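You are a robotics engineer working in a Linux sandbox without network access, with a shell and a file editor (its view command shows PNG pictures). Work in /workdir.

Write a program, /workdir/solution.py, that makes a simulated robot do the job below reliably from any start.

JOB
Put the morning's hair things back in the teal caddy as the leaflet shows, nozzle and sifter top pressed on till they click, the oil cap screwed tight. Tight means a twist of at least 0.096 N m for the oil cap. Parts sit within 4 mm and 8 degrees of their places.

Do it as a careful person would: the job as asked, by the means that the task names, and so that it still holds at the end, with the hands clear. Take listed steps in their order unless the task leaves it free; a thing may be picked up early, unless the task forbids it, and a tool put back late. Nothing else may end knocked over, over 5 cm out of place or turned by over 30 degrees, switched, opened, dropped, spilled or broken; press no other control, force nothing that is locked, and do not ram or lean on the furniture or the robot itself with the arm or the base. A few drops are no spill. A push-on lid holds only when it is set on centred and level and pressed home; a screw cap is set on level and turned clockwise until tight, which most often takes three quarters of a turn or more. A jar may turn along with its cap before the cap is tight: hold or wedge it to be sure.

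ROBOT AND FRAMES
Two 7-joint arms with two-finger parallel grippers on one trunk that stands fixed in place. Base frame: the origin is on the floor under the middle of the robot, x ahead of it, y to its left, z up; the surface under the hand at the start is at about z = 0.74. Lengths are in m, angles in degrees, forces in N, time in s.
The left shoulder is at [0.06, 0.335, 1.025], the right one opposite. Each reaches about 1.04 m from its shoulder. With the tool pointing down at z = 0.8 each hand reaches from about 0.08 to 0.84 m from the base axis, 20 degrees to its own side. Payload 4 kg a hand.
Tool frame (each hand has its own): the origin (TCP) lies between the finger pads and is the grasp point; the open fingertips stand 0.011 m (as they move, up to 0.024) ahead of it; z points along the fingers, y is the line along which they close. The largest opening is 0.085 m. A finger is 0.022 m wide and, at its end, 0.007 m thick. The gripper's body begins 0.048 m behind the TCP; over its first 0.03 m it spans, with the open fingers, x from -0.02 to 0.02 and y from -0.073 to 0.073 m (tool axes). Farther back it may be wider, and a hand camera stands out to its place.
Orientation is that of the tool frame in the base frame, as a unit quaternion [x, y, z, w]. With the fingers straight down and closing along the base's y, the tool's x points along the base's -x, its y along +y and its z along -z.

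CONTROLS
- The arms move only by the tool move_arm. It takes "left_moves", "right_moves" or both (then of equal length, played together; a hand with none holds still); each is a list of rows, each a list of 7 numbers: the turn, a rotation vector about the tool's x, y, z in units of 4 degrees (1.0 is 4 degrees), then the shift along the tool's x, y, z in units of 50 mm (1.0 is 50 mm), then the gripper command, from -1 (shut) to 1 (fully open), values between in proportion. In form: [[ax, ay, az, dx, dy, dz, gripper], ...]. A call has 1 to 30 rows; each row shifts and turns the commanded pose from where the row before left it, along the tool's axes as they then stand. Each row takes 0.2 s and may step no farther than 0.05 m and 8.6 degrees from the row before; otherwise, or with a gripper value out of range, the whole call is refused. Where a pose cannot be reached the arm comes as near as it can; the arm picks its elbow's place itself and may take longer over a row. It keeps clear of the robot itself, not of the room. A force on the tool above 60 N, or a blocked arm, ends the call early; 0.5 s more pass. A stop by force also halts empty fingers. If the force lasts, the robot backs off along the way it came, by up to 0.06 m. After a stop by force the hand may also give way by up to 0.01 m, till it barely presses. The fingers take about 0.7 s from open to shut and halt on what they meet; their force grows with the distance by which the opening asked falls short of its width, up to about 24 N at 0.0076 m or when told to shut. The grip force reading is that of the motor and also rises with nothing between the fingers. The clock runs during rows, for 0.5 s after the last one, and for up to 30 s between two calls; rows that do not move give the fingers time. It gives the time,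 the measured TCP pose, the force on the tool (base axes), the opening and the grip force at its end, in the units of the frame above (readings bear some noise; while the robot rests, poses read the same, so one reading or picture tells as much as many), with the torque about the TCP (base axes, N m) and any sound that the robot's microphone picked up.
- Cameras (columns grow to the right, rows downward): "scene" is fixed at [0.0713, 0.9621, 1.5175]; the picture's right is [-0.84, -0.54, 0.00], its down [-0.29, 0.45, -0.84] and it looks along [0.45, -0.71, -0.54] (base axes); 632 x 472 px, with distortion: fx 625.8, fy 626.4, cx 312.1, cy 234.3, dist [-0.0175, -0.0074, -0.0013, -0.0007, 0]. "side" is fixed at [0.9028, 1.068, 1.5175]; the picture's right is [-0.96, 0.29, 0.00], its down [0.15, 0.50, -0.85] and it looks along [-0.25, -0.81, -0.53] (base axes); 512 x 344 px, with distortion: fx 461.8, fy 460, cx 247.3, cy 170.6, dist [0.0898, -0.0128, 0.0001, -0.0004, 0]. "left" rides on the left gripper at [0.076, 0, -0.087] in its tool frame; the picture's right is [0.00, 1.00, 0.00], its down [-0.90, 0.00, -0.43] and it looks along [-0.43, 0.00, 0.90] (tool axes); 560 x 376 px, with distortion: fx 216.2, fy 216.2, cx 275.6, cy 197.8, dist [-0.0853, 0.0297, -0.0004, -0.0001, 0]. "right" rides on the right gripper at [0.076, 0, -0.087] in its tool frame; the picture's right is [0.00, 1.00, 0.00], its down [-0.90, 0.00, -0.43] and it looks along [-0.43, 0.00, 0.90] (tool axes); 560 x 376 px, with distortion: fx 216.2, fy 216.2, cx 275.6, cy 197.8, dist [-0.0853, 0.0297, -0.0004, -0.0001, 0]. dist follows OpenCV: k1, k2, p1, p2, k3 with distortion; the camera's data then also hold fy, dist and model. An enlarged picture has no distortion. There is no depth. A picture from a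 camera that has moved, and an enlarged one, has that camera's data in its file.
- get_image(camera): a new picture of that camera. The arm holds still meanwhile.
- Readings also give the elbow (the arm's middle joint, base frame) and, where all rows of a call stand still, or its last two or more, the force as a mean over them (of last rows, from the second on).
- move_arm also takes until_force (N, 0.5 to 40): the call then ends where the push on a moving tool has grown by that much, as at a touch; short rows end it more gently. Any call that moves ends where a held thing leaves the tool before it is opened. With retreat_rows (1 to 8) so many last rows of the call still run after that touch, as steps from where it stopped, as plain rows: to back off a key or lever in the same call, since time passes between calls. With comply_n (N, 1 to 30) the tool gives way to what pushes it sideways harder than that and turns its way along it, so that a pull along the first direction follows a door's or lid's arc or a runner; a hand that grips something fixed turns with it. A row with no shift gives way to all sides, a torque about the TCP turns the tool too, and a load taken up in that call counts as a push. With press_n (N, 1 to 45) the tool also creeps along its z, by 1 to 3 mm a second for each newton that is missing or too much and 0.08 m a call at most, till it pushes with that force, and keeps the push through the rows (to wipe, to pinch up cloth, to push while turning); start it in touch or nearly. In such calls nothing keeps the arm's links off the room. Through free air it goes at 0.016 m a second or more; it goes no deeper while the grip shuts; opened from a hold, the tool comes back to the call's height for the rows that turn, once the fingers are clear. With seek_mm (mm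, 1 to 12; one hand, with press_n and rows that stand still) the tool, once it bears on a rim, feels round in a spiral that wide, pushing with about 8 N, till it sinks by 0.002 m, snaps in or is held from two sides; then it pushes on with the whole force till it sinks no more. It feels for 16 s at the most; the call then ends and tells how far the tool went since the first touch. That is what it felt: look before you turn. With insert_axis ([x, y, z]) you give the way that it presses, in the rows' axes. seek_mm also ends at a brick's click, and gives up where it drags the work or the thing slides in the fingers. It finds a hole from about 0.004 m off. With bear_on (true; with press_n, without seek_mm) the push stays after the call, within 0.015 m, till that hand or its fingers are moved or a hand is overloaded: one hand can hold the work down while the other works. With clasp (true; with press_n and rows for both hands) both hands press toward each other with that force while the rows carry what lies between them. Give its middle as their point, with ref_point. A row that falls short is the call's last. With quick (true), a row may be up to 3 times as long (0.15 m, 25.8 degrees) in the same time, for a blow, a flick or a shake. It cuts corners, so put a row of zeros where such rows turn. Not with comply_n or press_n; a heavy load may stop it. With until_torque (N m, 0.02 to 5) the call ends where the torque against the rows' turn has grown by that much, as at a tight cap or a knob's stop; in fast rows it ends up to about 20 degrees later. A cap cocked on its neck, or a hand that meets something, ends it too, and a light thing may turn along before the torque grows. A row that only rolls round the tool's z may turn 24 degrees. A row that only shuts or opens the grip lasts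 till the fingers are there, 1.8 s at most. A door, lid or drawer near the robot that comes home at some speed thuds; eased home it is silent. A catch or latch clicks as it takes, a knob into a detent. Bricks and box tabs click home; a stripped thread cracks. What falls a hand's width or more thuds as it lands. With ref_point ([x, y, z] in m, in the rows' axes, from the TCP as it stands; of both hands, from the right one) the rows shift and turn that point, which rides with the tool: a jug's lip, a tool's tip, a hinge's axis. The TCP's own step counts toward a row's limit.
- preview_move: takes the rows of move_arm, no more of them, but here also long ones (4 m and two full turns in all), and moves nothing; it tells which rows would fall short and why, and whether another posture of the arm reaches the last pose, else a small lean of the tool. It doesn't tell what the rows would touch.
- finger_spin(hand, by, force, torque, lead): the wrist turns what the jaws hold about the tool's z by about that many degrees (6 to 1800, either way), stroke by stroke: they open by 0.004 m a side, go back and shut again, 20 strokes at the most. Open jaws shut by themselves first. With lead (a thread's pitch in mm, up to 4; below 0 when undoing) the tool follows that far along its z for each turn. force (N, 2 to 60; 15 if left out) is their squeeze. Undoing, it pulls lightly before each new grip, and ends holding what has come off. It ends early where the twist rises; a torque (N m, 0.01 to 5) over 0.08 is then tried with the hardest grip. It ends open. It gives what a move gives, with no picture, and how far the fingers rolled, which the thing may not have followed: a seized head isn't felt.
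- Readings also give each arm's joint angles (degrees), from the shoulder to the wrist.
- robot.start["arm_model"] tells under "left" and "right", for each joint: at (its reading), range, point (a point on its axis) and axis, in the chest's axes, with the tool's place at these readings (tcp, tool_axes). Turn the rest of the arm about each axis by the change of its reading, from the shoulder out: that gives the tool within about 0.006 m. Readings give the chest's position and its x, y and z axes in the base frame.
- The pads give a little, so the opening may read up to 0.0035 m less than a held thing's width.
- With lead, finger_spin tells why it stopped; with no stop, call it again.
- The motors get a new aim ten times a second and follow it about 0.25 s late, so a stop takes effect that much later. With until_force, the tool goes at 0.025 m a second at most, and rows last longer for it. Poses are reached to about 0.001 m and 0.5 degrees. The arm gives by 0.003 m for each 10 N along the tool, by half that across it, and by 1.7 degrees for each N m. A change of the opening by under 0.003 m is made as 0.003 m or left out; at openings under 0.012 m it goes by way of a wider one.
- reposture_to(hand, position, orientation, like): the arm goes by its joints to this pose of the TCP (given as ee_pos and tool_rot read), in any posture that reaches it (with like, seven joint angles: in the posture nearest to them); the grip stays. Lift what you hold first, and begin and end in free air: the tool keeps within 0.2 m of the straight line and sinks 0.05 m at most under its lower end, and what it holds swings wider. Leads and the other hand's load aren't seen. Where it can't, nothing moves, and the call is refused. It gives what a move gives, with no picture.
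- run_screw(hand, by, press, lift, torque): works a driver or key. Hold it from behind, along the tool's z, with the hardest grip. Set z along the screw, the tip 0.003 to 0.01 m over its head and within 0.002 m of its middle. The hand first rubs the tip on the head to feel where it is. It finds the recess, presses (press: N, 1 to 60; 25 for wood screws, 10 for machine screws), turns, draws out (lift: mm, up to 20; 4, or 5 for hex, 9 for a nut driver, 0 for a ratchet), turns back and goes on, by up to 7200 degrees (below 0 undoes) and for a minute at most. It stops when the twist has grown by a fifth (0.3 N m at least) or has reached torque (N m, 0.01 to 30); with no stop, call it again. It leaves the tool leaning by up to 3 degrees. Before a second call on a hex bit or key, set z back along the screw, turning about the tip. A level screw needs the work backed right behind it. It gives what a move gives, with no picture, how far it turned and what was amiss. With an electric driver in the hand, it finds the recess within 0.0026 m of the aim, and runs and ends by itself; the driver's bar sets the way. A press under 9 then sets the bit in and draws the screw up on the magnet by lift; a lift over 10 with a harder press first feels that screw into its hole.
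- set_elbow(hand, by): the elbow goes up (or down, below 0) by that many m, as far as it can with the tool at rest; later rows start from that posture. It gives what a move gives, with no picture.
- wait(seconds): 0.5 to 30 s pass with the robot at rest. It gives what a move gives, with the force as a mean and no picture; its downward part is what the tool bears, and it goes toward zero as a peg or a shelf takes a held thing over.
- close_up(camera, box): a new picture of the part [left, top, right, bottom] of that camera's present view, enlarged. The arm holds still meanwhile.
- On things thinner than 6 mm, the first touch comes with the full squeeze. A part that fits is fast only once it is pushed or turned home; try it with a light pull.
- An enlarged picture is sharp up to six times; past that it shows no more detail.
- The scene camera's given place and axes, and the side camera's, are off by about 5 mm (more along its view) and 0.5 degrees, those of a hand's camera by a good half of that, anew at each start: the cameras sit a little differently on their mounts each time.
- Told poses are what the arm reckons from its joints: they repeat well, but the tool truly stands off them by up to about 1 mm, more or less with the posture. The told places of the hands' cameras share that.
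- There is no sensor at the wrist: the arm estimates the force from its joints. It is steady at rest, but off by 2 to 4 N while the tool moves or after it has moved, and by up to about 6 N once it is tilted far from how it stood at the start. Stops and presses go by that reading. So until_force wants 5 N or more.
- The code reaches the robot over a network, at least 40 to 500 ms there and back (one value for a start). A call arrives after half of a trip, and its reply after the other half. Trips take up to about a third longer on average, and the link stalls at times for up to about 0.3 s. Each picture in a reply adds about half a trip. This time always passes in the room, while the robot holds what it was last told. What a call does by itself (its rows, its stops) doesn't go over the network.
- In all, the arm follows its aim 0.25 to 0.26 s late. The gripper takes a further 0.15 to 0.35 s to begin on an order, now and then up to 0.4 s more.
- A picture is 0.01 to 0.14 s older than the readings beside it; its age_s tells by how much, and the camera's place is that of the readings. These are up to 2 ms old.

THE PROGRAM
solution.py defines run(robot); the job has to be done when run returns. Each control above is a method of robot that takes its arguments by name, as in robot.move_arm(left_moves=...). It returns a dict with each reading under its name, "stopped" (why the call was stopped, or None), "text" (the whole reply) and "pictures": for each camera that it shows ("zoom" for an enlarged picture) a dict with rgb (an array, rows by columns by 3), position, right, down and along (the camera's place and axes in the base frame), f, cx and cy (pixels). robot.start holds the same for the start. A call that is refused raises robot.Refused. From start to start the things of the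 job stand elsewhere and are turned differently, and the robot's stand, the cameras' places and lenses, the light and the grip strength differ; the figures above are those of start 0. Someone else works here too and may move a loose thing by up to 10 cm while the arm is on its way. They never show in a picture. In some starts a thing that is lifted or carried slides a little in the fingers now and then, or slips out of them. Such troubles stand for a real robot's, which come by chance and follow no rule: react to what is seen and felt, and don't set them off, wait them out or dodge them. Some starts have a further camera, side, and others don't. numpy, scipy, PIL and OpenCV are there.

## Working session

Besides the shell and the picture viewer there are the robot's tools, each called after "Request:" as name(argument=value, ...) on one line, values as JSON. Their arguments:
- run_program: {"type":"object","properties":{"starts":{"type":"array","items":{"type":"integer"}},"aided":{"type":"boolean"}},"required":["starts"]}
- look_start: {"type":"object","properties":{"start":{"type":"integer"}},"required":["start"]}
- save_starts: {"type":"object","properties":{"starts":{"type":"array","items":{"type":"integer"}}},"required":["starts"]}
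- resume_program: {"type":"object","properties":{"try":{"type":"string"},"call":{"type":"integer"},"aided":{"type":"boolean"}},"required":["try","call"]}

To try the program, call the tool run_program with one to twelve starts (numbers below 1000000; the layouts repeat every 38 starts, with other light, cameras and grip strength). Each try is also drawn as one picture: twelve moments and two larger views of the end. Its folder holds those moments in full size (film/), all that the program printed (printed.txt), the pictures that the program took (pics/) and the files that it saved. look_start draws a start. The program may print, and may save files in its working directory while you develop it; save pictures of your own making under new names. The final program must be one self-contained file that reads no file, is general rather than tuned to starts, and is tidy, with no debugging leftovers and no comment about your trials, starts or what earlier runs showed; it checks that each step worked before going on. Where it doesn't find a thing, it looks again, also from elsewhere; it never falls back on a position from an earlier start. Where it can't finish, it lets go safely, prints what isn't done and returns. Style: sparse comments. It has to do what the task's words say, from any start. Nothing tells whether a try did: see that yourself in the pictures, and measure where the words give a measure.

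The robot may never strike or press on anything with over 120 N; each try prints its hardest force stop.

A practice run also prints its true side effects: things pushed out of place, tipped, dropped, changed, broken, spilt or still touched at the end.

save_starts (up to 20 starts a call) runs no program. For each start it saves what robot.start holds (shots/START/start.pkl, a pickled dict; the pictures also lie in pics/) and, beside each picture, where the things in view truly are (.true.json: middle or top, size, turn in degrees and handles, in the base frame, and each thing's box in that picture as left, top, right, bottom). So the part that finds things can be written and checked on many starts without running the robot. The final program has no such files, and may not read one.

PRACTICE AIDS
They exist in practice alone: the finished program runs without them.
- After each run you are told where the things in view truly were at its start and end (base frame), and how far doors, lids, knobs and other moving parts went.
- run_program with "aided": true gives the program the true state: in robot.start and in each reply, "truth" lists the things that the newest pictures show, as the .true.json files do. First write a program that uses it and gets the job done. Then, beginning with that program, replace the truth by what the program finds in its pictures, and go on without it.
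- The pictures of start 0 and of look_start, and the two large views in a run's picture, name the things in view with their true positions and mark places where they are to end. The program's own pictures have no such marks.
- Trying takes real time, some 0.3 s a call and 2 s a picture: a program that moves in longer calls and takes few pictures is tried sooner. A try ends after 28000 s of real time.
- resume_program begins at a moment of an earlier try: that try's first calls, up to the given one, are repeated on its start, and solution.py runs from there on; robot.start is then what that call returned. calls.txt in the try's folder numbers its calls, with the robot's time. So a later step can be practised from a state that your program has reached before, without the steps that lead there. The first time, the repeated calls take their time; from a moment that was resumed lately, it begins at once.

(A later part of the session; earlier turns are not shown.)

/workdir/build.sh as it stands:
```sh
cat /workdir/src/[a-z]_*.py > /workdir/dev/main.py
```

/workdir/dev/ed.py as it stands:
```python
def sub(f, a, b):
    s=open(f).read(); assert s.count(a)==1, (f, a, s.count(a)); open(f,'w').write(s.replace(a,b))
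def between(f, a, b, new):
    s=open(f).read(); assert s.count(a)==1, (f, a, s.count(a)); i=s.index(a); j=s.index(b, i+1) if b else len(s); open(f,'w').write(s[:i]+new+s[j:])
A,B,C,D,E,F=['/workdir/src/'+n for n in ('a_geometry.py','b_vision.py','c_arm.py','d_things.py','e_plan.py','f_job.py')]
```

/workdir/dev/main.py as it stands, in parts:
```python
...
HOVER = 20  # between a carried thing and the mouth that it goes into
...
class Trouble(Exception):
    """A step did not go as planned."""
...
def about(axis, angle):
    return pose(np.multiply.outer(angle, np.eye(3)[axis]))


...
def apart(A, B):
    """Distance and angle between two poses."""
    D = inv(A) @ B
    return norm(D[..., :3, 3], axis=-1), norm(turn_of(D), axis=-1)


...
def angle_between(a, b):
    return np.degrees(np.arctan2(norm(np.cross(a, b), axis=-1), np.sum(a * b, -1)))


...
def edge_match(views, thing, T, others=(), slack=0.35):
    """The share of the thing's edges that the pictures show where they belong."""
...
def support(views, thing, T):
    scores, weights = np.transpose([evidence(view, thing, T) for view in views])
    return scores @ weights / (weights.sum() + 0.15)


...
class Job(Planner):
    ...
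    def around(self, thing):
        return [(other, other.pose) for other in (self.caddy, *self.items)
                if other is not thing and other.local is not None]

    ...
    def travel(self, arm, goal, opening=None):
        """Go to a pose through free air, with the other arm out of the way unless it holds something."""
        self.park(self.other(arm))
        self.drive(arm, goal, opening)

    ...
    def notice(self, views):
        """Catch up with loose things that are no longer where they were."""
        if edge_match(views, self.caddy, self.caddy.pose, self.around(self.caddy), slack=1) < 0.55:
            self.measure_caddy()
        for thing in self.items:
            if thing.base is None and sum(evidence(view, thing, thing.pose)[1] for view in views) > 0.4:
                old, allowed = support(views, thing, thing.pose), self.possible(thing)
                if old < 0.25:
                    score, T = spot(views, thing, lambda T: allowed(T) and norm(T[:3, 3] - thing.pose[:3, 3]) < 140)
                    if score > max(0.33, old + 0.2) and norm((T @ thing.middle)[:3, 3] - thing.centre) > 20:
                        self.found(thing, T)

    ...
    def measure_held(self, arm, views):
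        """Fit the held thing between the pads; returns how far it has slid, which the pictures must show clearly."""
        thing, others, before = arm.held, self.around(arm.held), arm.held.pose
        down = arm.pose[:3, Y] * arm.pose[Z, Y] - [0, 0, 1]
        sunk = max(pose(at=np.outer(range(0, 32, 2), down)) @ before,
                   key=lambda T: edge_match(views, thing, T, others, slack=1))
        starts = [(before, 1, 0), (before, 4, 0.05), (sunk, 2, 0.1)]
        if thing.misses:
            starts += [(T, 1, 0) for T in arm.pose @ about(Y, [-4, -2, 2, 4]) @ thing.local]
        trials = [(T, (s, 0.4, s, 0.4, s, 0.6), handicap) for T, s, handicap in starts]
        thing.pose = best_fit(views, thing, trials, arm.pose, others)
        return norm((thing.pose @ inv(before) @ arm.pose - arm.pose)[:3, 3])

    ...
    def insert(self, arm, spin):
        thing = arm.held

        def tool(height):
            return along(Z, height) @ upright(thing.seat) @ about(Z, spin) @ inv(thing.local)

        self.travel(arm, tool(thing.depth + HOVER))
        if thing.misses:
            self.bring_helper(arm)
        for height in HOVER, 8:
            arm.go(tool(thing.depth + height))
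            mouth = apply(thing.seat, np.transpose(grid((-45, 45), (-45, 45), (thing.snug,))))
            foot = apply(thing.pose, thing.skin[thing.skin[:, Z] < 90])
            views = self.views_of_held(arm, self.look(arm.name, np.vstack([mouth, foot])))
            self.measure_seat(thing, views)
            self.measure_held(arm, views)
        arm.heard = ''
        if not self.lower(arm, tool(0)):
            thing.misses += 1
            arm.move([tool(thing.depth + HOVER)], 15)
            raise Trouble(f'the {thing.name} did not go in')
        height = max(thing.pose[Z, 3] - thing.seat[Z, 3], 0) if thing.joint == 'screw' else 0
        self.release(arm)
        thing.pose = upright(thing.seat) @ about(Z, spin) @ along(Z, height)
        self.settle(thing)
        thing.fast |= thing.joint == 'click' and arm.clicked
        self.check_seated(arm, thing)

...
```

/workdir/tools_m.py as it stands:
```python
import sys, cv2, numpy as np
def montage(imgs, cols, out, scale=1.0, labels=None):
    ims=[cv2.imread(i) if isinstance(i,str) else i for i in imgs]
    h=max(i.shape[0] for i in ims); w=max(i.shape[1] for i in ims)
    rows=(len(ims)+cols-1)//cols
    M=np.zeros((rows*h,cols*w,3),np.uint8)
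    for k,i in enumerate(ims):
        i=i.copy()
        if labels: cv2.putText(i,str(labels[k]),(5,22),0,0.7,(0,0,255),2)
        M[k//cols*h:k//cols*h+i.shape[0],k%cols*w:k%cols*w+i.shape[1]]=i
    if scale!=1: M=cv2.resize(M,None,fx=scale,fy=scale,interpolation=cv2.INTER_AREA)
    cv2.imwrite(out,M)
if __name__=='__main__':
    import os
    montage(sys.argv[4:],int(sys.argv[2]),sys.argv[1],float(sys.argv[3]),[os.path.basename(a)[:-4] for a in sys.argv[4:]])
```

Request:
run_program(starts=[16,2054,35,2051])

```text
start 16: the program ran to its end; ended at 771 s after 443 calls; force stops 0; side effects: none; picture: runs/064_start16/film.png
truly, at the start (base frame, m): hair care caddy middle [0.629, 0.111, 0.774], turned -94.0 degrees; coconut oil bottle middle [0.631, 0.292, 0.794], turned 29.0 degrees; powder shaker middle [0.758, 0.068, 0.798], turned -63.0 degrees; hair band jar middle [0.745, -0.144, 0.769], turned -176.0 degrees; small hairbrush middle [0.6, -0.167, 0.752], turned -71.0 degrees; wide-tooth comb middle [0.649, 0.428, 0.759], turned -88.0 degrees; dripper nozzle middle [0.395, 0.251, 0.754], turned 119.0 degrees; oil cap middle [0.494, 0.042, 0.762], turned 161.0 degrees; sifter top middle [0.496, 0.205, 0.75], turned -67.0 degrees; wooden rest middle [0.649, 0.405, 0.748], turned -88.0 degrees; medium heated roller middle [0.588, 0.56, 0.771], turned 90.0 degrees; large heated roller middle [0.658, 0.56, 0.771], turned 90.0 degrees; heater lead middle [0.681, 0.525, 0.743]
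truly, at the end (base frame, m): hair care caddy middle [0.629, 0.111, 0.774], turned -94.0 degrees; coconut oil bottle middle [0.605, 0.195, 0.808], turned -97.0 degrees; powder shaker middle [0.592, 0.031, 0.812], turned -95.0 degrees; hair band jar middle [0.596, 0.114, 0.783], turned -90.0 degrees; small hairbrush middle [0.67, 0.154, 0.839], turned -95.0 degrees; wide-tooth comb middle [0.666, 0.055, 0.841], turned -94.0 degrees; oil cap middle [0.605, 0.195, 0.867], turned -175.0 degrees; sifter top middle [0.592, 0.031, 0.869], turned -71.0 degrees
notice 0.79 [629.1 111.5 -94.4] [629.1 111.5 -94.4]
notice 0.77 [629.1 111.5 -94.4] [629.1 111.5 -94.4]
SHOVE b [629.1 111.5 -94.4] [579.1 171.5 -94.4]
insert oil bottle [579.1 171.5 -94.4]
Trouble: the caddy is not where it was.
insert oil bottle [629.4 111.9 -94.4]
SHOVE n [629.  111.3 -94.2] [569.   41.3 -94.2]
notice 0.13 [569.   41.3 -94.2] [629.1 111.9 -94.4]
insert nozzle [629.1 111.9 -94.4]
notice 0.74 [628.9 111.3 -94.4] [628.9 111.3 -94.4]
insert oil cap [628.9 111.3 -94.4]
SHOVE s [629.1 111.4 -94.4] [544.1 141.4 -82.4]
notice 0.28 [544.1 141.4 -82.4] [629.  111.8 -94.4]
notice 0.75 [629.  111.8 -94.4] [629.  111.8 -94.4]
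notice 0.71 [629.  111.8 -94.4] [629.  111.8 -94.4]
insert powder shaker [629.  111.8 -94.4]
notice 0.84 [628.5 111.7 -94.4] [628.5 111.7 -94.4]
insert sifter top [628.5 111.7 -94.4]
notice 0.48 [629.1 111.8 -94.3] [629.2 112.6 -94.4]
SHOVE j [629.2 112.6 -94.4] [614.2  92.6 -89.4]
insert hair band jar [614.2  92.6 -89.4]
Trouble: the caddy is not where it was.
insert hair band jar [629.4 111.7 -94.5]
SHOVE h [629.4 111.1 -94.5] [639.4 136.1 -94.5]
notice 0.23 [639.4 136.1 -94.5] [629.6 113.1 -94.3]
insert hairbrush [629.6 113.1 -94.3]
notice 0.59 [628.6 111.1 -94.3] [628.6 111.1 -94.3]
insert comb [628.6 111.1 -94.3]
Everything is back in the caddy.

start 2054: the program ran to its end; ended at 890 s after 543 calls; force stops 0; side effects: none; picture: runs/064_start2054/film.png
truly, at the start (base frame, m): hair care caddy middle [0.623, 0.164, 0.774], turned -10.0 degrees; coconut oil bottle middle [0.646, 0.316, 0.794], turned -37.0 degrees; powder shaker middle [0.675, -0.06, 0.798], turned -133.0 degrees; hair band jar middle [0.706, 0.025, 0.769], turned 176.0 degrees; small hairbrush middle [0.461, -0.139, 0.752], turned -73.0 degrees; wide-tooth comb middle [0.624, 0.458, 0.759], turned -100.0 degrees; dripper nozzle middle [0.487, 0.419, 0.748], turned 64.0 degrees; oil cap middle [0.416, 0.293, 0.762], turned 142.0 degrees; sifter top middle [0.391, 0.158, 0.75], turned -76.0 degrees; wooden rest middle [0.62, 0.436, 0.748], turned -100.0 degrees; medium heated roller middle [0.538, 0.61, 0.771], turned 90.0 degrees; caddy leaflet middle [0.877, 0.12, 0.873], turned -90.0 degrees
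truly, at the end (base frame, m): hair care caddy middle [0.623, 0.164, 0.774], turned -10.0 degrees; coconut oil bottle middle [0.537, 0.149, 0.808], turned -12.0 degrees; powder shaker middle [0.698, 0.121, 0.812], turned -10.0 degrees; hair band jar middle [0.617, 0.13, 0.783], turned -124.0 degrees; small hairbrush middle [0.585, 0.209, 0.839], turned -10.0 degrees; wide-tooth comb middle [0.686, 0.195, 0.841], turned -9.0 degrees; oil cap middle [0.537, 0.149, 0.867], turned 100.0 degrees; sifter top middle [0.698, 0.121, 0.869], turned 9.0 degrees
notice 0.68 [622.7 163.8  -9.9] [622.7 163.8  -9.9]
notice 0.76 [622.7 163.8  -9.9] [622.7 163.8  -9.9]
SHOVE b [622.7 163.8  -9.9] [572.7 223.8  -9.9]
insert oil bottle [572.7 223.8  -9.9]
Trouble: the caddy is not where it was.
insert oil bottle [622.8 164.  -10. ]
SHOVE n [622.9 163.6  -9.8] [562.9  93.6  -9.8]
notice 0.15 [562.9  93.6  -9.8] [623.7 164.3 -10.5]
insert nozzle [623.7 164.3 -10.5]
notice 0.81 [622.4 163.6  -9.9] [622.4 163.6  -9.9]
insert oil cap [622.4 163.6  -9.9]
SHOVE s [622.8 163.3  -9.9] [537.8 193.3   2.1]
notice 0.4 [537.8 193.3   2.1] [622.8 163.8  -9.9]
notice 0.78 [622.8 163.8  -9.9] [622.8 163.8  -9.9]
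insert powder shaker [622.8 163.8  -9.9]
notice 0.76 [622.8 163.3  -9.9] [622.8 163.3  -9.9]
insert sifter top [622.8 163.3  -9.9]
notice 0.75 [622.2 162.7  -9.8] [622.2 162.7  -9.8]
SHOVE j [622.2 162.7  -9.8] [607.2 142.7  -4.8]
insert hair band jar [607.2 142.7  -4.8]
Trouble: the caddy is not where it was.
insert hair band jar [622.8 163.5  -9.9]
SHOVE h [622.9 163.1  -9.8] [632.9 188.1  -9.8]
notice 0.28 [632.9 188.1  -9.8] [622.8 163.9 -10. ]
insert hairbrush [622.8 163.9 -10. ]
Trouble: the hairbrush does not sit in its place.
notice 0.67 [622.8 163.3  -9.4] [622.8 163.3  -9.4]
insert hairbrush [622.8 163.3  -9.4]
notice 0.82 [623.2 164.   -9.9] [623.2 164.   -9.9]
notice 0.75 [623.2 164.   -9.9] [623.2 164.   -9.9]
insert comb [623.2 164.   -9.9]
Everything is back in the caddy.

start 35: the program ran to its end; ended at 576 s after 438 calls; force stops 0; side effects: none; picture: runs/064_start35/film.png
truly, at the start (base frame, m): hair care caddy middle [0.636, 0.14, 0.774], turned -89.0 degrees; coconut oil bottle middle [0.428, 0.189, 0.794], turned -113.0 degrees; powder shaker middle [0.698, -0.079, 0.798], turned -142.0 degrees; hair band jar middle [0.445, -0.058, 0.769], turned 88.0 degrees; small hairbrush middle [0.701, -0.165, 0.752], turned -93.0 degrees; wide-tooth comb middle [0.683, 0.464, 0.759], turned -80.0 degrees; dripper nozzle middle [0.774, 0.335, 0.754], turned 12.0 degrees; oil cap middle [0.784, 0.093, 0.762], turned -101.0 degrees; sifter top middle [0.766, 0.01, 0.75], turned -37.0 degrees; wooden rest middle [0.686, 0.441, 0.748], turned -80.0 degrees
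truly, at the end (base frame, m): hair care caddy middle [0.636, 0.14, 0.774], turned -89.0 degrees; coconut oil bottle middle [0.604, 0.222, 0.808], turned -90.0 degrees; powder shaker middle [0.607, 0.058, 0.812], turned -90.0 degrees; hair band jar middle [0.602, 0.139, 0.783], turned 58.0 degrees; small hairbrush middle [0.672, 0.186, 0.839], turned -88.0 degrees; wide-tooth comb middle [0.678, 0.085, 0.841], turned -90.0 degrees; oil cap middle [0.604, 0.222, 0.867], turned -93.0 degrees; sifter top middle [0.607, 0.058, 0.869], turned -33.0 degrees
notice 0.73 [636.2 138.8 -88.8] [636.2 138.8 -88.8]
notice 0.66 [636.2 138.8 -88.8] [636.2 138.8 -88.8]
SHOVE b [636.2 138.8 -88.8] [586.2 198.8 -88.8]
insert oil bottle [586.2 198.8 -88.8]
Trouble: the caddy is not where it was.
insert oil bottle [636.3 139.2 -88.9]
SHOVE n [636.1 139.2 -88.7] [576.1  69.2 -88.7]
notice 0.2 [576.1  69.2 -88.7] [635.8 138.7 -88.6]
insert nozzle [635.8 138.7 -88.6]
notice 0.74 [636.5 138.9 -88.6] [636.5 138.9 -88.6]
insert oil cap [636.5 138.9 -88.6]
SHOVE s [636.6 138.7 -88.6] [551.6 168.7 -76.6]
notice 0.17 [551.6 168.7 -76.6] [636.2 138.9 -88.8]
notice 0.74 [636.2 138.9 -88.8] [636.2 138.9 -88.8]
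insert powder shaker [636.2 138.9 -88.8]
notice 0.62 [636.3 139.  -88.8] [636.3 139.  -88.8]
insert sifter top [636.3 139.  -88.8]
notice 0.72 [636.3 138.6 -88.6] [636.3 138.6 -88.6]
SHOVE j [636.3 138.6 -88.6] [621.3 118.6 -83.6]
insert hair band jar [621.3 118.6 -83.6]
Trouble: the caddy is not where it was.
insert hair band jar [636.2 138.  -88.9]
SHOVE h [635.7 138.6 -88.7] [645.7 163.6 -88.7]
notice 0.3 [645.7 163.6 -88.7] [636.  139.7 -88.8]
insert hairbrush [636.  139.7 -88.8]
notice 0.46 [636.2 138.5 -88.7] [636.3 136.6 -89. ]
insert comb [636.3 136.6 -89. ]
Everything is back in the caddy.

start 2051: the program ran to its end; ended at 553 s after 451 calls; force stops 0; side effects: none; picture: runs/064_start2051/film.png
truly, at the start (base frame, m): hair care caddy middle [0.525, 0.073, 0.774], turned 6.0 degrees; coconut oil bottle middle [0.666, 0.228, 0.794], turned -161.0 degrees; powder shaker middle [0.577, -0.055, 0.798], turned -17.0 degrees; hair band jar middle [0.436, -0.108, 0.769], turned -152.0 degrees; small hairbrush middle [0.595, -0.155, 0.752], turned -110.0 degrees; wide-tooth comb middle [0.462, 0.389, 0.759], turned -120.0 degrees; dripper nozzle middle [0.413, 0.219, 0.754], turned -141.0 degrees; oil cap middle [0.7, 0.125, 0.762], turned -137.0 degrees; sifter top middle [0.71, 0.044, 0.75], turned 37.0 degrees; wooden rest middle [0.45, 0.369, 0.748], turned -120.0 degrees; medium heated roller middle [0.538, 0.56, 0.771], turned 90.0 degrees
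truly, at the end (base frame, m): hair care caddy middle [0.525, 0.073, 0.774], turned 6.0 degrees; coconut oil bottle middle [0.446, 0.035, 0.808], turned -174.0 degrees; powder shaker middle [0.61, 0.051, 0.812], turned 3.0 degrees; hair band jar middle [0.529, 0.039, 0.783], turned -171.0 degrees; small hairbrush middle [0.477, 0.105, 0.839], turned 5.0 degrees; wide-tooth comb middle [0.577, 0.12, 0.841], turned 5.0 degrees; oil cap middle [0.446, 0.035, 0.867], turned -145.0 degrees; sifter top middle [0.61, 0.051, 0.869], turned 40.0 degrees; wooden rest middle [0.45, 0.369, 0.748], turned -120.0 degrees
notice 0.74 [525.5  72.7   5.6] [525.5  72.7   5.6]
notice 0.76 [525.5  72.7   5.6] [525.5  72.7   5.6]
SHOVE b [525.5  72.7   5.6] [475.5 132.7   5.6]
insert oil bottle [475.5 132.7   5.6]
Trouble: the caddy is not where it was.
insert oil bottle [525.6  72.8   5.6]
SHOVE n [526.2  72.2   5.8] [466.2   2.2   5.8]
notice 0.28 [466.2   2.2   5.8] [443.6  61.7   5.7]
insert nozzle [443.6  61.7   5.7]
Trouble: the caddy is not where it was.
insert nozzle [525.7  72.2   5.9]
notice 0.68 [524.9  71.4   5.3] [524.9  71.4   5.3]
insert oil cap [524.9  71.4   5.3]
SHOVE s [525.4  72.2   5.6] [440.4 102.2  17.6]
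notice 0.28 [440.4 102.2  17.6] [525.6  72.7   5.6]
notice 0.73 [525.6  72.7   5.6] [525.6  72.7   5.6]
insert powder shaker [525.6  72.7   5.6]
notice 0.87 [524.9  71.9   5.8] [524.9  71.9   5.8]
insert sifter top [524.9  71.9   5.8]
notice 0.81 [525.8  72.7   5.6] [525.8  72.7   5.6]
Trouble: the hair band jar is not where it was thought to be.
notice 0.77 [525.8  72.7   5.6] [525.8  72.7   5.6]
SHOVE j [525.8  72.7   5.6] [510.8  52.7  10.6]
insert hair band jar [510.8  52.7  10.6]
Trouble: the caddy is not where it was.
insert hair band jar [525.6  72.7   5.6]
SHOVE h [525.8  72.6   5.6] [535.8  97.6   5.6]
notice 0.3 [535.8  97.6   5.6] [525.6  73.1   5.6]
insert hairbrush [525.6  73.1   5.6]
notice 0.8 [525.4  72.8   5.9] [525.4  72.8   5.9]
insert comb [525.4  72.8   5.9]
Everything is back in the caddy.
```

View /workdir/runs/064_start2054/film.png

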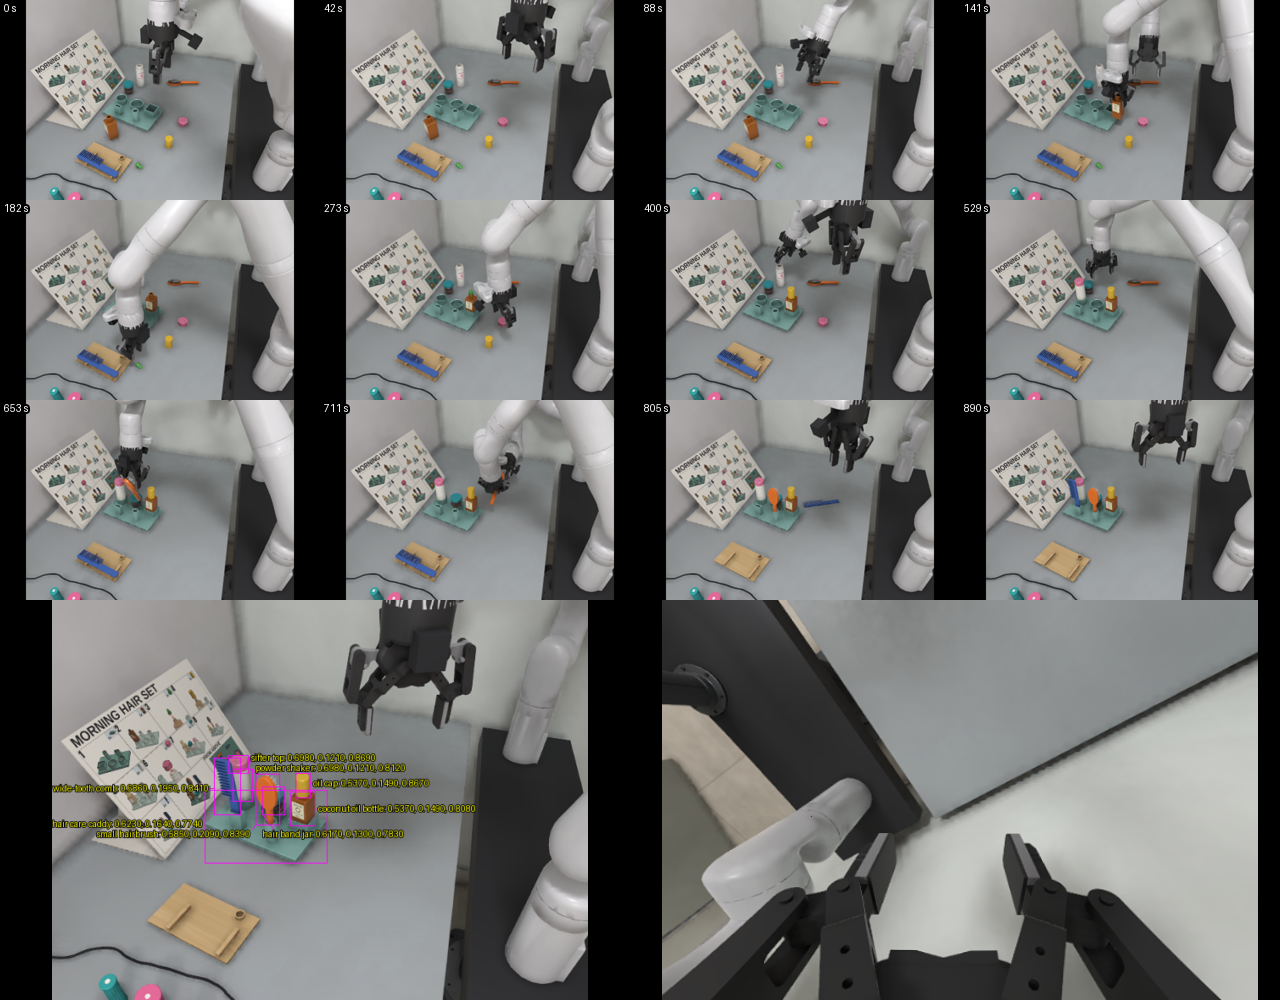

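```bash
cd /workdir; sed -n 400,500p runs/064_start2054/calls.txt | awk '{printf "%s %s %s | ", $1,$2,$4} NR%8==0{print ""}'; echo; ls runs/064_start2054/pics | grep png | tail -90 | tr '\n' ' '
```

```text
400 664.9 move_arm | 401 666.8 move_arm | 402 667.1 get_image | 403 667.6 close_up | 404 668.0 get_image | 405 668.5 get_image | 406 669.0 close_up | 407 669.5 close_up | 
408 670.0 close_up | 409 673.9 move_arm | 410 674.3 get_image | 411 674.8 get_image | 412 675.3 close_up | 413 677.8 move_arm | 414 678.2 close_up | 415 680.9 move_arm | 
416 681.9 move_arm | 417 682.9 move_arm | 418 685.9 move_arm | 419 687.3 move_arm | 420 688.7 move_arm | 421 689.1 close_up | 422 689.6 close_up | 423 690.1 close_up | 
424 698.8 move_arm | 425 699.1 close_up | 426 699.5 close_up | 427 700.1 close_up | 428 706.2 move_arm | 429 706.5 close_up | 430 707.7 move_arm | 431 708.8 move_arm | 
432 709.8 move_arm | 433 710.9 move_arm | 434 714.4 move_arm | 435 716.3 move_arm | 436 718.0 move_arm | 437 719.5 move_arm | 438 720.9 wait | 439 721.2 close_up | 
440 721.7 close_up | 441 723.3 move_arm | 442 725.6 move_arm | 443 732.5 move_arm | 444 732.9 close_up | 445 733.4 close_up | 446 733.8 close_up | 447 735.8 move_arm | 
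448 736.1 close_up | 449 736.7 close_up | 450 737.3 close_up | 451 739.5 move_arm | 452 740.4 move_arm | 453 741.4 move_arm | 454 744.7 move_arm | 455 746.1 move_arm | 
456 747.8 move_arm | 457 748.1 close_up | 458 752.9 move_arm | 459 756.0 move_arm | 460 756.5 close_up | 461 757.0 close_up | 462 757.5 close_up | 463 761.7 move_arm | 
464 762.1 get_image | 465 762.5 get_image | 466 763.0 close_up | 467 765.7 move_arm | 468 766.0 close_up | 469 769.1 move_arm | 470 770.1 move_arm | 471 773.1 move_arm | 
472 774.7 move_arm | 473 776.1 move_arm | 474 776.4 close_up | 475 776.9 close_up | 476 777.4 close_up | 477 780.5 close_up | 478 781.0 close_up | 479 781.5 close_up | 
480 791.6 move_arm | 481 793.2 move_arm | 482 793.5 close_up | 483 793.9 close_up | 484 794.4 close_up | 485 797.0 move_arm | 486 798.6 move_arm | 487 800.3 move_arm | 
488 804.6 move_arm | 489 809.8 move_arm | 490 810.1 get_image | 491 810.6 get_image | 492 811.3 close_up | 493 813.6 move_arm | 494 813.9 close_up | 495 816.2 move_arm | 
496 817.2 move_arm | 497 820.2 move_arm | 498 822.0 move_arm | 499 823.5 move_arm | 500 823.8 close_up | 
386_scene.png 387_zoom.png 388_zoom.png 389_zoom.png 390_zoom.png 392_zoom.png 398_zoom.png 399_zoom.png 400_zoom.png 402_zoom.png 403_zoom.png 404_zoom.png 407_zoom.png 415_zoom.png 416_zoom.png 421_zoom.png 422_zoom.png 423_zoom.png 425_zoom.png 426_zoom.png 427_zoom.png 434_zoom.png 435_zoom.png 436_zoom.png 440_left.png 441_zoom.png 442_scene.png 443_side.png 444_zoom.png 445_zoom.png 446_zoom.png 448_left.png 449_scene.png 450_zoom.png 452_zoom.png 459_zoom.png 460_zoom.png 461_zoom.png 463_zoom.png 464_zoom.png 465_zoom.png 467_zoom.png 478_zoom.png 479_zoom.png 483_zoom.png 484_zoom.png 485_zoom.png 487_zoom.png 488_zoom.png 489_zoom.png 496_zoom.png 500_zoom.png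 501_zoom.png 502_zoom.png 504_left.png 505_scene.png 506_zoom.png 508_zoom.png 514_zoom.png 515_zoom.png 516_zoom.png 517_zoom.png 518_zoom.png 519_zoom.png 522_zoom.png 523_zoom.png 524_zoom.png 531_right.png 532_scene.png 533_zoom.png 535_zoom.png 541_zoom.png 542_zoom.png 543_zoom.png 545_zoom.png 546_zoom.png 547_zoom.png 549_zoom.png 559_zoom.png 560_zoom.png 566_zoom.png 567_zoom.png 568_zoom.png 570_zoom.png 571_zoom.png 572_zoom.png 578_zoom.png 580_zoom.png 581_zoom.png 582_zoom.png 
```

```bash
cd /workdir/runs/064_start2054/pics; python ../../../tools_m.py ../../../tmp/m.png 4 0.62 415_zoom.png 416_zoom.png 421_zoom.png 422_zoom.png 423_zoom.png 425_zoom.png 426_zoom.png 427_zoom.png 434_zoom.png 435_zoom.png 436_zoom.png 441_zoom.png; cd /workdir; sed -n 368,400p runs/064_start2054/calls.txt | awk '{printf "%s %s %s | ", $1,$2,$4} NR%8==0{print ""}'
```

```text
368 613.4 close_up | 369 619.5 move_arm | 370 619.9 close_up | 371 621.3 move_arm | 372 622.4 move_arm | 373 625.9 move_arm | 374 627.9 move_arm | 375 630.1 move_arm | 
376 631.5 move_arm | 377 632.8 wait | 378 633.1 close_up | 379 633.7 close_up | 380 635.3 move_arm | 381 637.5 set_elbow | 382 640.0 move_arm | 383 645.8 move_arm | 
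384 646.1 close_up | 385 646.6 close_up | 386 647.0 close_up | 387 649.2 move_arm | 388 649.5 close_up | 389 650.0 close_up | 390 650.6 close_up | 391 652.7 move_arm | 
392 653.7 move_arm | 393 657.1 move_arm | 394 658.5 move_arm | 395 660.2 move_arm | 396 660.5 close_up | 397 661.0 close_up | 398 661.5 close_up | 399 663.5 move_arm | 
400 664.9 move_arm | 
```

View /workdir/tmp/m.png

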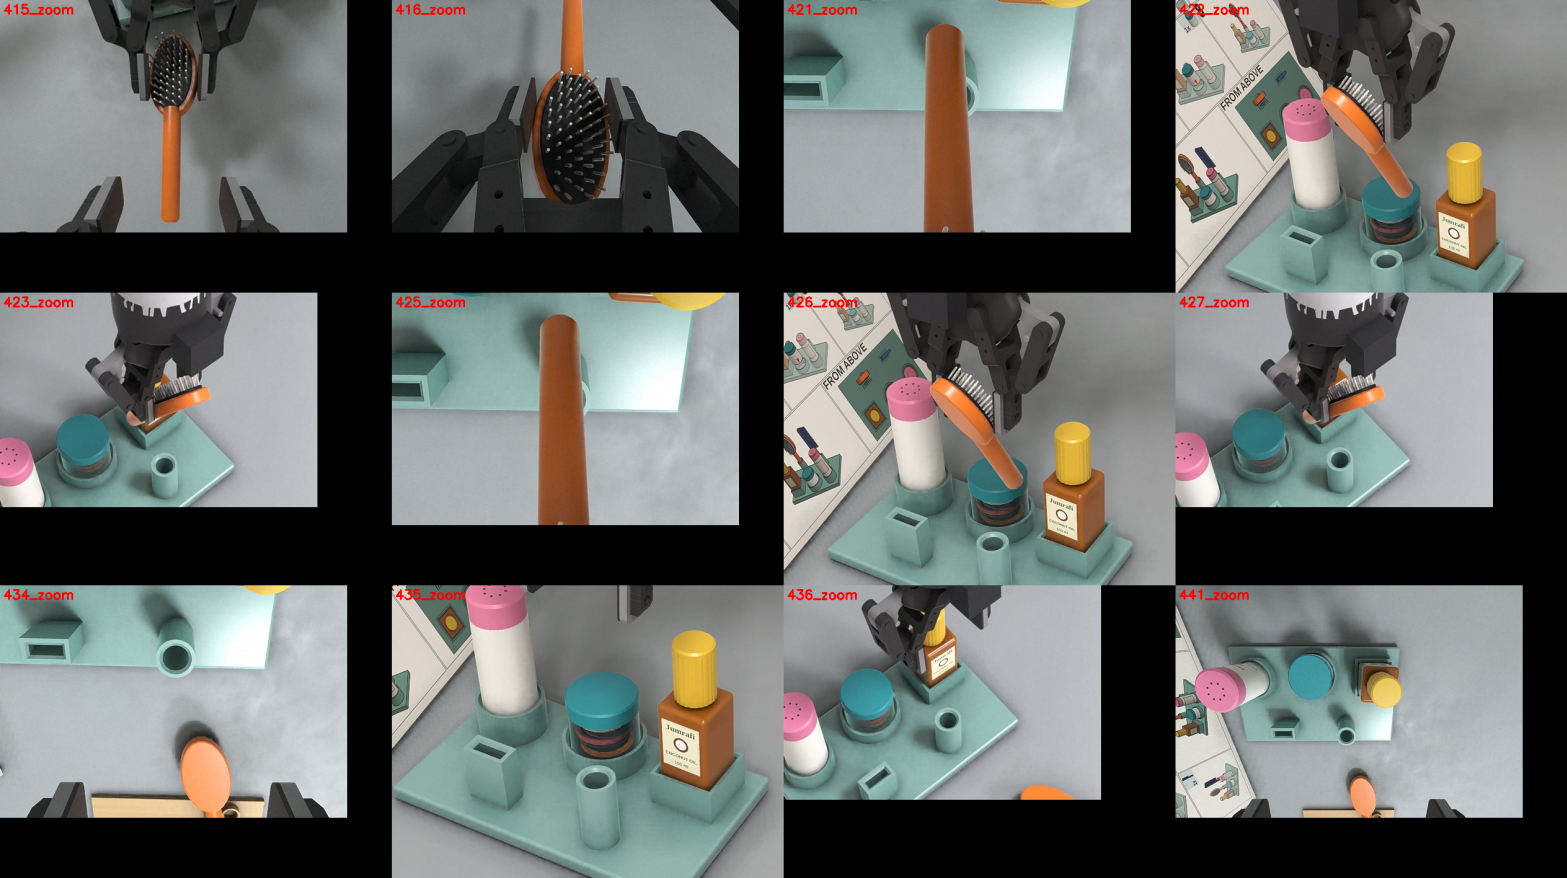

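```bash
cd /workdir; PYTHONPATH=dev:$PYTHONPATH python - <<'E'
from ed import *
sub(F,"slack=1) < 0.55:","slack=1) < 0.45:")
sub(F,'''        if thing.misses:
            starts +=''','''        swung = max(arm.pose @ about(Y, np.arange(-80, 81, 5)) @ thing.local, key=lambda T: support(views, thing, T))
        if support(views, thing, swung) > support(views, thing, before) + 0.1:
            starts += [(swung, 4, 0.1)]
        if thing.misses:
            starts +=''')
sub(F,'''        self.travel(arm, tool(thing.depth + HOVER))
''','''        planned = thing.local
        self.travel(arm, tool(thing.depth + HOVER))
''')
sub(F,'''            self.measure_held(arm, views)
        arm.heard = \'\'''','''            self.measure_held(arm, views)
            if angle_between(planned[:3, Z], thing.local[:3, Z]) > 14:
                raise Trouble(f'the {thing.name} has swung in the fingers')
        arm.heard = \'\'''')
E
sh build.sh; awk 'length>120' dev/main.py; grep -n "def pose" -A12 dev/main.py | sed -n 14,60p; grep -n "def angle_between" -A5 dev/main.py
cat > dev/solution_swing.py <<'E'
import sys, time
sys.path.insert(0, '/workdir/dev')
import main
from main import *

Base = main.Job
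rng = np.random.default_rng()
class Test(Base):
    done = set()
    true = None
    def measure_held(self, arm, views):
        thing, a = arm.held, arm.held.local
        t = time.process_time()
        r = Base.measure_held(self, arm, views)
        o = self.around(thing)
        ref = self.true if self.true is not None and self.true[0] is thing else None
        print(' held', thing.name[:7], 'e %.2f/%.2f s %.2f' % (edge_match(views[:1], thing, thing.pose, o), edge_match(views, thing, thing.pose, o), support(views, thing, thing.pose)),
              'moved %.0f %.0f' % tuple(apart(a, thing.local)), 'err %.0f %.0f' % tuple(apart(ref[1], thing.local)) if ref else '')
        return r
    def release(self, arm):
        self.true = None
        return Base.release(self, arm)
    def carry_on(self, arm, thing):
        if arm.grips is thing.top and thing.facing_known and thing.name not in self.done and thing.name in ('hairbrush', 'comb', 'oil bottle', 'powder shaker', 'oil cap'):
            self.done.add(thing.name)
            self.true = thing, thing.local
            options = [about(Y, a) @ thing.local for a in (-1, 1) * np.array(rng.uniform(18, 36))]
            thing.local = min(options, key=lambda T: T[2, 2])
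            print('SWING', thing.name, np.round(apart(self.true[1], thing.local)))
        return Base.carry_on(self, arm, thing)
main.Job = Test
def run(robot):
    Test.done = set()
    main.run(robot)
E
cp dev/solution_swing.py solution.py
```

```text
--
198:    def pose(self):
199-        return self.local if self.base is None else self.base.pose @ self.local
200-
201-    @pose.setter
202:    def pose(self, T):
203-        self.local = T if self.base is None else inv(self.base.pose) @ T
204-
205-    @property
206-    def centre(self):
207-        return (self.pose @ self.middle)[:3, 3]
208-
209-    def ride_on(self, base):
210-        T = self.pose
211-        self.base = base
212-        self.pose = T
213-
214-    def boxes(self):
--
252:    def pose(self):
253-        return self.told @ self.camera.mount
254-
255-    @property
256-    def eye(self):
257-        return self.pose[:3, 3]
258-
259-    def project(self, points):
260-        T = self.pose
261-        local = (points - T[:3, 3]) @ T[:3, :3]
262-        u = local[..., :2] / np.maximum(local[..., 2:], 1)
263-        if self.dist is not None:
264-            k1, k2, p1, p2 = self.dist[:4]
80:def angle_between(a, b):
81-    return np.degrees(np.arctan2(norm(np.cross(a, b), axis=-1), np.sum(a * b, -1)))
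82-
83-
84-def wrap(angle, period=360):
85-    return (angle + period / 2) % period - period / 2
```

Request:
run_program(starts=[16,2054,2052])

```text
start 16: the program ran to its end; ended at 1127 s after 626 calls; force stops 0; side effects: none; picture: runs/065_start16/film.png
truly, at the start (base frame, m): hair care caddy middle [0.629, 0.111, 0.774], turned -94.0 degrees; coconut oil bottle middle [0.631, 0.292, 0.794], turned 29.0 degrees; powder shaker middle [0.758, 0.068, 0.798], turned -63.0 degrees; hair band jar middle [0.745, -0.144, 0.769], turned -176.0 degrees; small hairbrush middle [0.6, -0.167, 0.752], turned -71.0 degrees; wide-tooth comb middle [0.649, 0.428, 0.759], turned -88.0 degrees; dripper nozzle middle [0.395, 0.251, 0.754], turned 119.0 degrees; oil cap middle [0.494, 0.042, 0.762], turned 161.0 degrees; sifter top middle [0.496, 0.205, 0.75], turned -67.0 degrees; wooden rest middle [0.649, 0.405, 0.748], turned -88.0 degrees; medium heated roller middle [0.588, 0.56, 0.771], turned 90.0 degrees; large heated roller middle [0.658, 0.56, 0.771], turned 90.0 degrees; heater lead middle [0.681, 0.525, 0.743]
truly, at the end (base frame, m): hair care caddy middle [0.629, 0.111, 0.774], turned -94.0 degrees; coconut oil bottle middle [0.605, 0.195, 0.808], turned -97.0 degrees; powder shaker middle [0.593, 0.033, 0.812], turned -94.0 degrees; hair band jar middle [0.596, 0.114, 0.783], turned -151.0 degrees; small hairbrush middle [0.67, 0.153, 0.839], turned -94.0 degrees; wide-tooth comb middle [0.666, 0.052, 0.841], turned -94.0 degrees; oil cap middle [0.605, 0.195, 0.867], turned -176.0 degrees; sifter top middle [0.593, 0.033, 0.869], turned -85.0 degrees
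 held oil bot e 0.57/0.75 s 0.81 moved 4 1 
SWING oil bottle [30. 22.]
 held oil bot e 0.79/0.81 s 0.71 moved 30 22 err 1 0
Trouble: the oil bottle has swung in the fingers.
 held oil bot e 0.65/0.82 s 0.67 moved 1 0 err 1 0
 held oil bot e 0.73/0.81 s 0.60 moved 1 1 err 1 1
 held oil bot e 0.72/0.82 s 0.60 moved 0 0 err 1 1
 held nozzle e 1.00/0.93 s 0.53 moved 1 0 
Trouble: the nozzle slipped out of the fingers.
 held nozzle e 0.94/0.72 s 0.82 moved 1 1 
 held nozzle e 0.91/0.91 s 0.83 moved 1 0 
 held nozzle e 0.63/0.69 s 0.76 moved 2 1 
 held nozzle e 0.68/0.73 s 0.76 moved 0 0 
 held oil cap e 0.95/0.90 s 0.90 moved 1 1 
SWING oil cap [16. 20.]
 held oil cap e 0.90/0.75 s 0.87 moved 15 20 err 0 0
Trouble: the oil cap has swung in the fingers.
 held oil cap e 0.89/0.77 s 0.87 moved 0 0 err 0 0
 held oil cap e 0.94/0.81 s 0.90 moved 0 0 err 1 0
 held oil cap e 0.91/0.77 s 0.90 moved 0 0 err 0 0
 held powder  e 0.77/0.79 s 1.04 moved 26 0 
Trouble: the powder shaker slid in the fingers.
 held powder  e 0.74/0.83 s 0.98 moved 1 0 
SWING powder shaker [47. 28.]
 held powder  e 0.71/0.82 s 0.98 moved 47 28 err 0 0
 held powder  e 0.58/0.73 s 0.96 moved 1 1 err 1 1
 held powder  e 0.59/0.69 s 0.99 moved 25 1 
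Trouble: the powder shaker slid in the fingers.
 held powder  e 0.70/0.78 s 0.98 moved 1 0 
 held powder  e 0.82/0.83 s 1.02 moved 1 0 
 held powder  e 0.79/0.78 s 1.04 moved 0 0 
Trouble: the sifter top is not where it was thought to be.
 held sifter  e 0.98/0.92 s 0.89 moved 1 0 
 held sifter  e 0.84/0.94 s 0.91 moved 0 0 
 held sifter  e 0.87/0.86 s 0.91 moved 0 0 
 held hair ba e 0.91/0.67 s 0.88 moved 1 0 
 held hair ba e 0.91/0.86 s 0.92 moved 0 0 
 held hair ba e 0.90/0.89 s 0.89 moved 0 0 
 held hairbru e 0.83/0.70 s 0.79 moved 1 0 
 held hairbru e 0.81/0.68 s 0.73 moved 1 1 
SWING hairbrush [49. 21.]
 held hairbru e 0.88/0.71 s 0.79 moved 50 21 err 1 1
Trouble: the hairbrush has swung in the fingers.
 held hairbru e 0.74/0.59 s 0.86 moved 1 1 err 0 1
 held hairbru e 0.87/0.79 s 0.75 moved 0 0 err 1 1
 held hairbru e 0.87/0.73 s 0.74 moved 0 0 err 0 1
 held comb e 0.81/0.77 s 0.85 moved 1 0 
 held comb e 0.87/0.78 s 0.85 moved 4 4 
SWING comb [62. 22.]
 held comb e 0.55/0.72 s 0.89 moved 62 22 err 1 0
 held comb e 0.81/0.70 s 0.89 moved 1 0 err 2 1
 held comb e 0.87/0.80 s 0.88 moved 2 0 
 held comb e 0.87/0.79 s 0.76 moved 1 0 
 held comb e 0.96/0.87 s 0.77 moved 1 0 
 held comb e 0.97/0.89 s 0.77 moved 0 0 
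Everything is back in the caddy.

start 2054: the program ran to its end; ended at 851 s after 514 calls; force stops 0; side effects: none; picture: runs/065_start2054/film.png
truly, at the start (base frame, m): hair care caddy middle [0.623, 0.164, 0.774], turned -10.0 degrees; coconut oil bottle middle [0.646, 0.316, 0.794], turned -37.0 degrees; powder shaker middle [0.675, -0.06, 0.798], turned -133.0 degrees; hair band jar middle [0.706, 0.025, 0.769], turned 176.0 degrees; small hairbrush middle [0.461, -0.139, 0.752], turned -73.0 degrees; wide-tooth comb middle [0.624, 0.458, 0.759], turned -100.0 degrees; dripper nozzle middle [0.487, 0.419, 0.748], turned 64.0 degrees; oil cap middle [0.416, 0.293, 0.762], turned 142.0 degrees; sifter top middle [0.391, 0.158, 0.75], turned -76.0 degrees; wooden rest middle [0.62, 0.436, 0.748], turned -100.0 degrees; medium heated roller middle [0.538, 0.61, 0.771], turned 90.0 degrees; caddy leaflet middle [0.877, 0.12, 0.873], turned -90.0 degrees
truly, at the end (base frame, m): hair care caddy middle [0.624, 0.165, 0.774], turned -9.0 degrees; coconut oil bottle middle [0.539, 0.148, 0.808], turned -10.0 degrees; powder shaker middle [0.701, 0.123, 0.812], turned -14.0 degrees; hair band jar middle [0.619, 0.131, 0.783], turned -118.0 degrees; small hairbrush middle [0.585, 0.209, 0.839], turned -9.0 degrees; wide-tooth comb middle [0.687, 0.198, 0.841], turned -10.0 degrees; oil cap middle [0.539, 0.148, 0.867], turned 116.0 degrees; sifter top middle [0.701, 0.123, 0.869], turned 2.0 degrees

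SWING oil bottle [29. 21.]
 held oil bot e 0.79/0.79 s 0.84 moved 29 20 err 0 1
Trouble: the oil bottle has swung in the fingers.
 held oil bot e 0.68/0.67 s 0.83 moved 1 1 err 2 2
 held oil bot e 0.73/0.73 s 0.86 moved 1 1 err 1 1
 held oil bot e 0.76/0.65 s 0.86 moved 0 0 err 1 1
 held nozzle e 0.96/0.85 s 0.82 moved 1 1 
 held nozzle e 0.97/0.85 s 0.83 moved 0 0 
 held nozzle e 0.96/0.82 s 0.82 moved 0 1 
 held nozzle e 0.95/0.81 s 0.81 moved 0 0 
 held oil cap e 0.99/0.72 s 0.87 moved 2 1 
SWING oil cap [16. 21.]
 held oil cap e 0.93/0.91 s 0.90 moved 17 21 err 0 0
Trouble: the oil cap has swung in the fingers.
 held oil cap e 0.81/0.68 s 0.88 moved 1 1 err 1 1
 held oil cap e 0.99/0.78 s 0.87 moved 1 1 err 0 0
 held oil cap e 0.96/0.78 s 0.87 moved 0 0 err 1 0
 held powder  e 0.62/0.76 s 0.98 moved 1 0 
SWING powder shaker [59. 34.]
 held powder  e 0.87/0.84 s 0.94 moved 58 34 err 1 0
Trouble: the powder shaker has swung in the fingers.
 held powder  e 0.60/0.70 s 0.84 moved 1 0 err 2 0
 held powder  e 0.79/0.90 s 0.96 moved 1 1 err 2 0
 held powder  e 0.74/0.88 s 0.93 moved 0 0 err 1 0
 held sifter  e 0.98/0.74 s 0.89 moved 2 0 
 held sifter  e 0.97/0.94 s 0.91 moved 0 0 
 held sifter  e 0.95/0.65 s 0.89 moved 1 0 
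 held hair ba e 0.94/0.85 s 0.75 moved 1 0 
 held hair ba e 0.96/0.94 s 0.90 moved 0 0 
 held hair ba e 0.94/0.93 s 0.90 moved 0 0 
 held hairbru e 0.86/0.68 s 0.83 moved 1 0 
 held hairbru e 0.78/0.65 s 0.68 moved 0 0 
SWING hairbrush [70. 30.]
 held hairbru e 0.95/0.65 s 0.88 moved 67 28 err 3 1
Trouble: the hairbrush has swung in the fingers.
 held hairbru e 0.72/0.64 s 0.81 moved 1 1 err 2 1
 held hairbru e 0.72/0.56 s 0.81 moved 1 1 err 2 2
 held hairbru e 0.74/0.56 s 0.82 moved 0 0 err 2 1
 held comb e 0.84/0.68 s 0.85 moved 2 0 
 held comb e 0.90/0.74 s 0.85 moved 0 0 
Trouble: the comb slipped out of the fingers.
 held comb e 0.83/0.65 s 0.86 moved 2 1 
 held comb e 0.83/0.71 s 0.86 moved 0 0 
Trouble: the comb slipped out of the fingers.
 held comb e 0.92/0.82 s 0.87 moved 1 5 
 held comb e 0.90/0.80 s 0.87 moved 0 0 
 held comb e 0.84/0.72 s 0.88 moved 1 1 
 held comb e 0.87/0.70 s 0.88 moved 1 0 
 held comb e 0.85/0.78 s 0.87 moved 1 1 
SWING comb [79. 28.]
 held comb e 0.88/0.80 s 0.86 moved 57 19 err 25 9
Trouble: the comb has swung in the fingers.
 held comb e 0.92/0.81 s 0.85 moved 2 0 err 25 9
 held comb e 0.97/0.79 s 0.84 moved 0 1 err 25 9
 held comb e 0.97/0.80 s 0.85 moved 1 1 err 25 9
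Everything is back in the caddy.

start 2052: the program ran to its end; ended at 785 s after 505 calls; force stops 0; side effects: none; picture: runs/065_start2052/film.png
truly, at the start (base frame, m): hair care caddy middle [0.627, 0.087, 0.774], turned 102.0 degrees; coconut oil bottle middle [0.769, 0.115, 0.794], turned 74.0 degrees; powder shaker middle [0.601, -0.155, 0.798], turned 78.0 degrees; hair band jar middle [0.74, -0.357, 0.769], turned 13.0 degrees; small hairbrush middle [0.7, -0.231, 0.752], turned -85.0 degrees; wide-tooth comb middle [0.691, 0.377, 0.759], turned -81.0 degrees; dripper nozzle middle [0.623, 0.269, 0.754], turned 124.0 degrees; oil cap middle [0.427, 0.232, 0.762], turned 159.0 degrees; sifter top middle [0.522, -0.185, 0.75], turned 13.0 degrees; wooden rest middle [0.694, 0.355, 0.748], turned -81.0 degrees; medium heated roller middle [0.638, 0.51, 0.771], turned 90.0 degrees
truly, at the end (base frame, m): hair care caddy middle [0.627, 0.087, 0.774], turned 102.0 degrees; coconut oil bottle middle [0.673, 0.013, 0.808], turned 100.0 degrees; powder shaker middle [0.639, 0.173, 0.812], turned 103.0 degrees; hair band jar middle [0.66, 0.095, 0.783], turned 145.0 degrees; small hairbrush middle [0.6, 0.035, 0.839], turned 102.0 degrees; wide-tooth comb middle [0.575, 0.133, 0.841], turned 102.0 degrees; dripper nozzle middle [0.673, 0.013, 0.87], turned 89.0 degrees; oil cap middle [0.673, 0.013, 0.867], turned -116.0 degrees; sifter top middle [0.639, 0.173, 0.869], turned 56.0 degrees
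 held oil bot e 0.59/0.79 s 0.71 moved 2 2 
SWING oil bottle [33. 24.]
 held oil bot e 0.65/0.73 s 0.65 moved 33 24 err 1 0
Trouble: the oil bottle has swung in the fingers.
 held oil bot e 0.60/0.75 s 0.67 moved 1 0 err 1 1
 held oil bot e 0.72/0.76 s 0.64 moved 1 1 err 1 1
 held oil bot e 0.69/0.86 s 0.62 moved 1 1 err 1 1
 held nozzle e 0.94/0.72 s 0.68 moved 4 2 
 held nozzle e 0.98/0.87 s 0.57 moved 5 1 
 held nozzle e 0.99/0.85 s 0.56 moved 0 0 
 held oil cap e 0.99/0.68 s 0.87 moved 1 1 
SWING oil cap [23. 29.]
 held oil cap e 0.99/0.64 s 0.87 moved 23 30 err 0 0
Trouble: the oil cap has swung in the fingers.
 held oil cap e 0.98/0.73 s 0.87 moved 0 0 err 0 0
 held oil cap e 0.99/0.75 s 0.91 moved 0 0 err 0 0
 held oil cap e 0.95/0.64 s 0.91 moved 0 0 err 0 0
 held powder  e 0.64/0.66 s 0.75 moved 1 0 
SWING powder shaker [48. 29.]
 held powder  e 0.51/0.75 s 0.86 moved 49 30 err 2 1
 held powder  e 0.57/0.68 s 0.84 moved 2 1 err 2 0
 held powder  e 0.53/0.74 s 0.96 moved 2 1 
 held powder  e 0.84/0.83 s 0.98 moved 2 1 
 held powder  e 0.80/0.87 s 1.00 moved 1 0 
 held sifter  e 0.92/0.81 s 0.91 moved 1 1 
 held sifter  e 0.83/0.66 s 0.90 moved 1 0 
 held sifter  e 0.83/0.71 s 0.92 moved 0 0 
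 held hair ba e 0.90/0.70 s 0.60 moved 2 1 
 held hair ba e 0.96/0.77 s 0.92 moved 2 1 
 held hair ba e 0.93/0.73 s 0.90 moved 0 0 
 held hairbru e 0.90/0.71 s 0.80 moved 0 0 
 held hairbru e 0.87/0.60 s 0.56 moved 0 1 
SWING hairbrush [67. 29.]
 held hairbru e 0.82/0.82 s 0.59 moved 67 28 err 2 1
Trouble: there is no room to set the hairbrush down.
 held hairbru e 0.85/0.85 s 0.63 moved 0 0 err 1 1
 held hairbru e 0.80/0.62 s 0.75 moved 1 0 err 1 1
 held hairbru e 0.77/0.76 s 0.74 moved 1 0 err 1 1
 held comb e 0.89/0.66 s 0.85 moved 2 2 
 held comb e 0.89/0.77 s 0.85 moved 2 1 
SWING comb [71. 25.]
 held comb e 0.51/0.76 s 0.83 moved 71 25 err 1 1
 held comb e 0.72/0.70 s 0.84 moved 1 0 err 1 1
 held comb e 0.79/0.73 s 0.89 moved 1 0 
 held comb e 0.80/0.77 s 0.82 moved 2 1 
 held comb e 0.96/0.80 s 0.83 moved 1 0 
 held comb e 0.99/0.83 s 0.82 moved 1 0 
Everything is back in the caddy.
```

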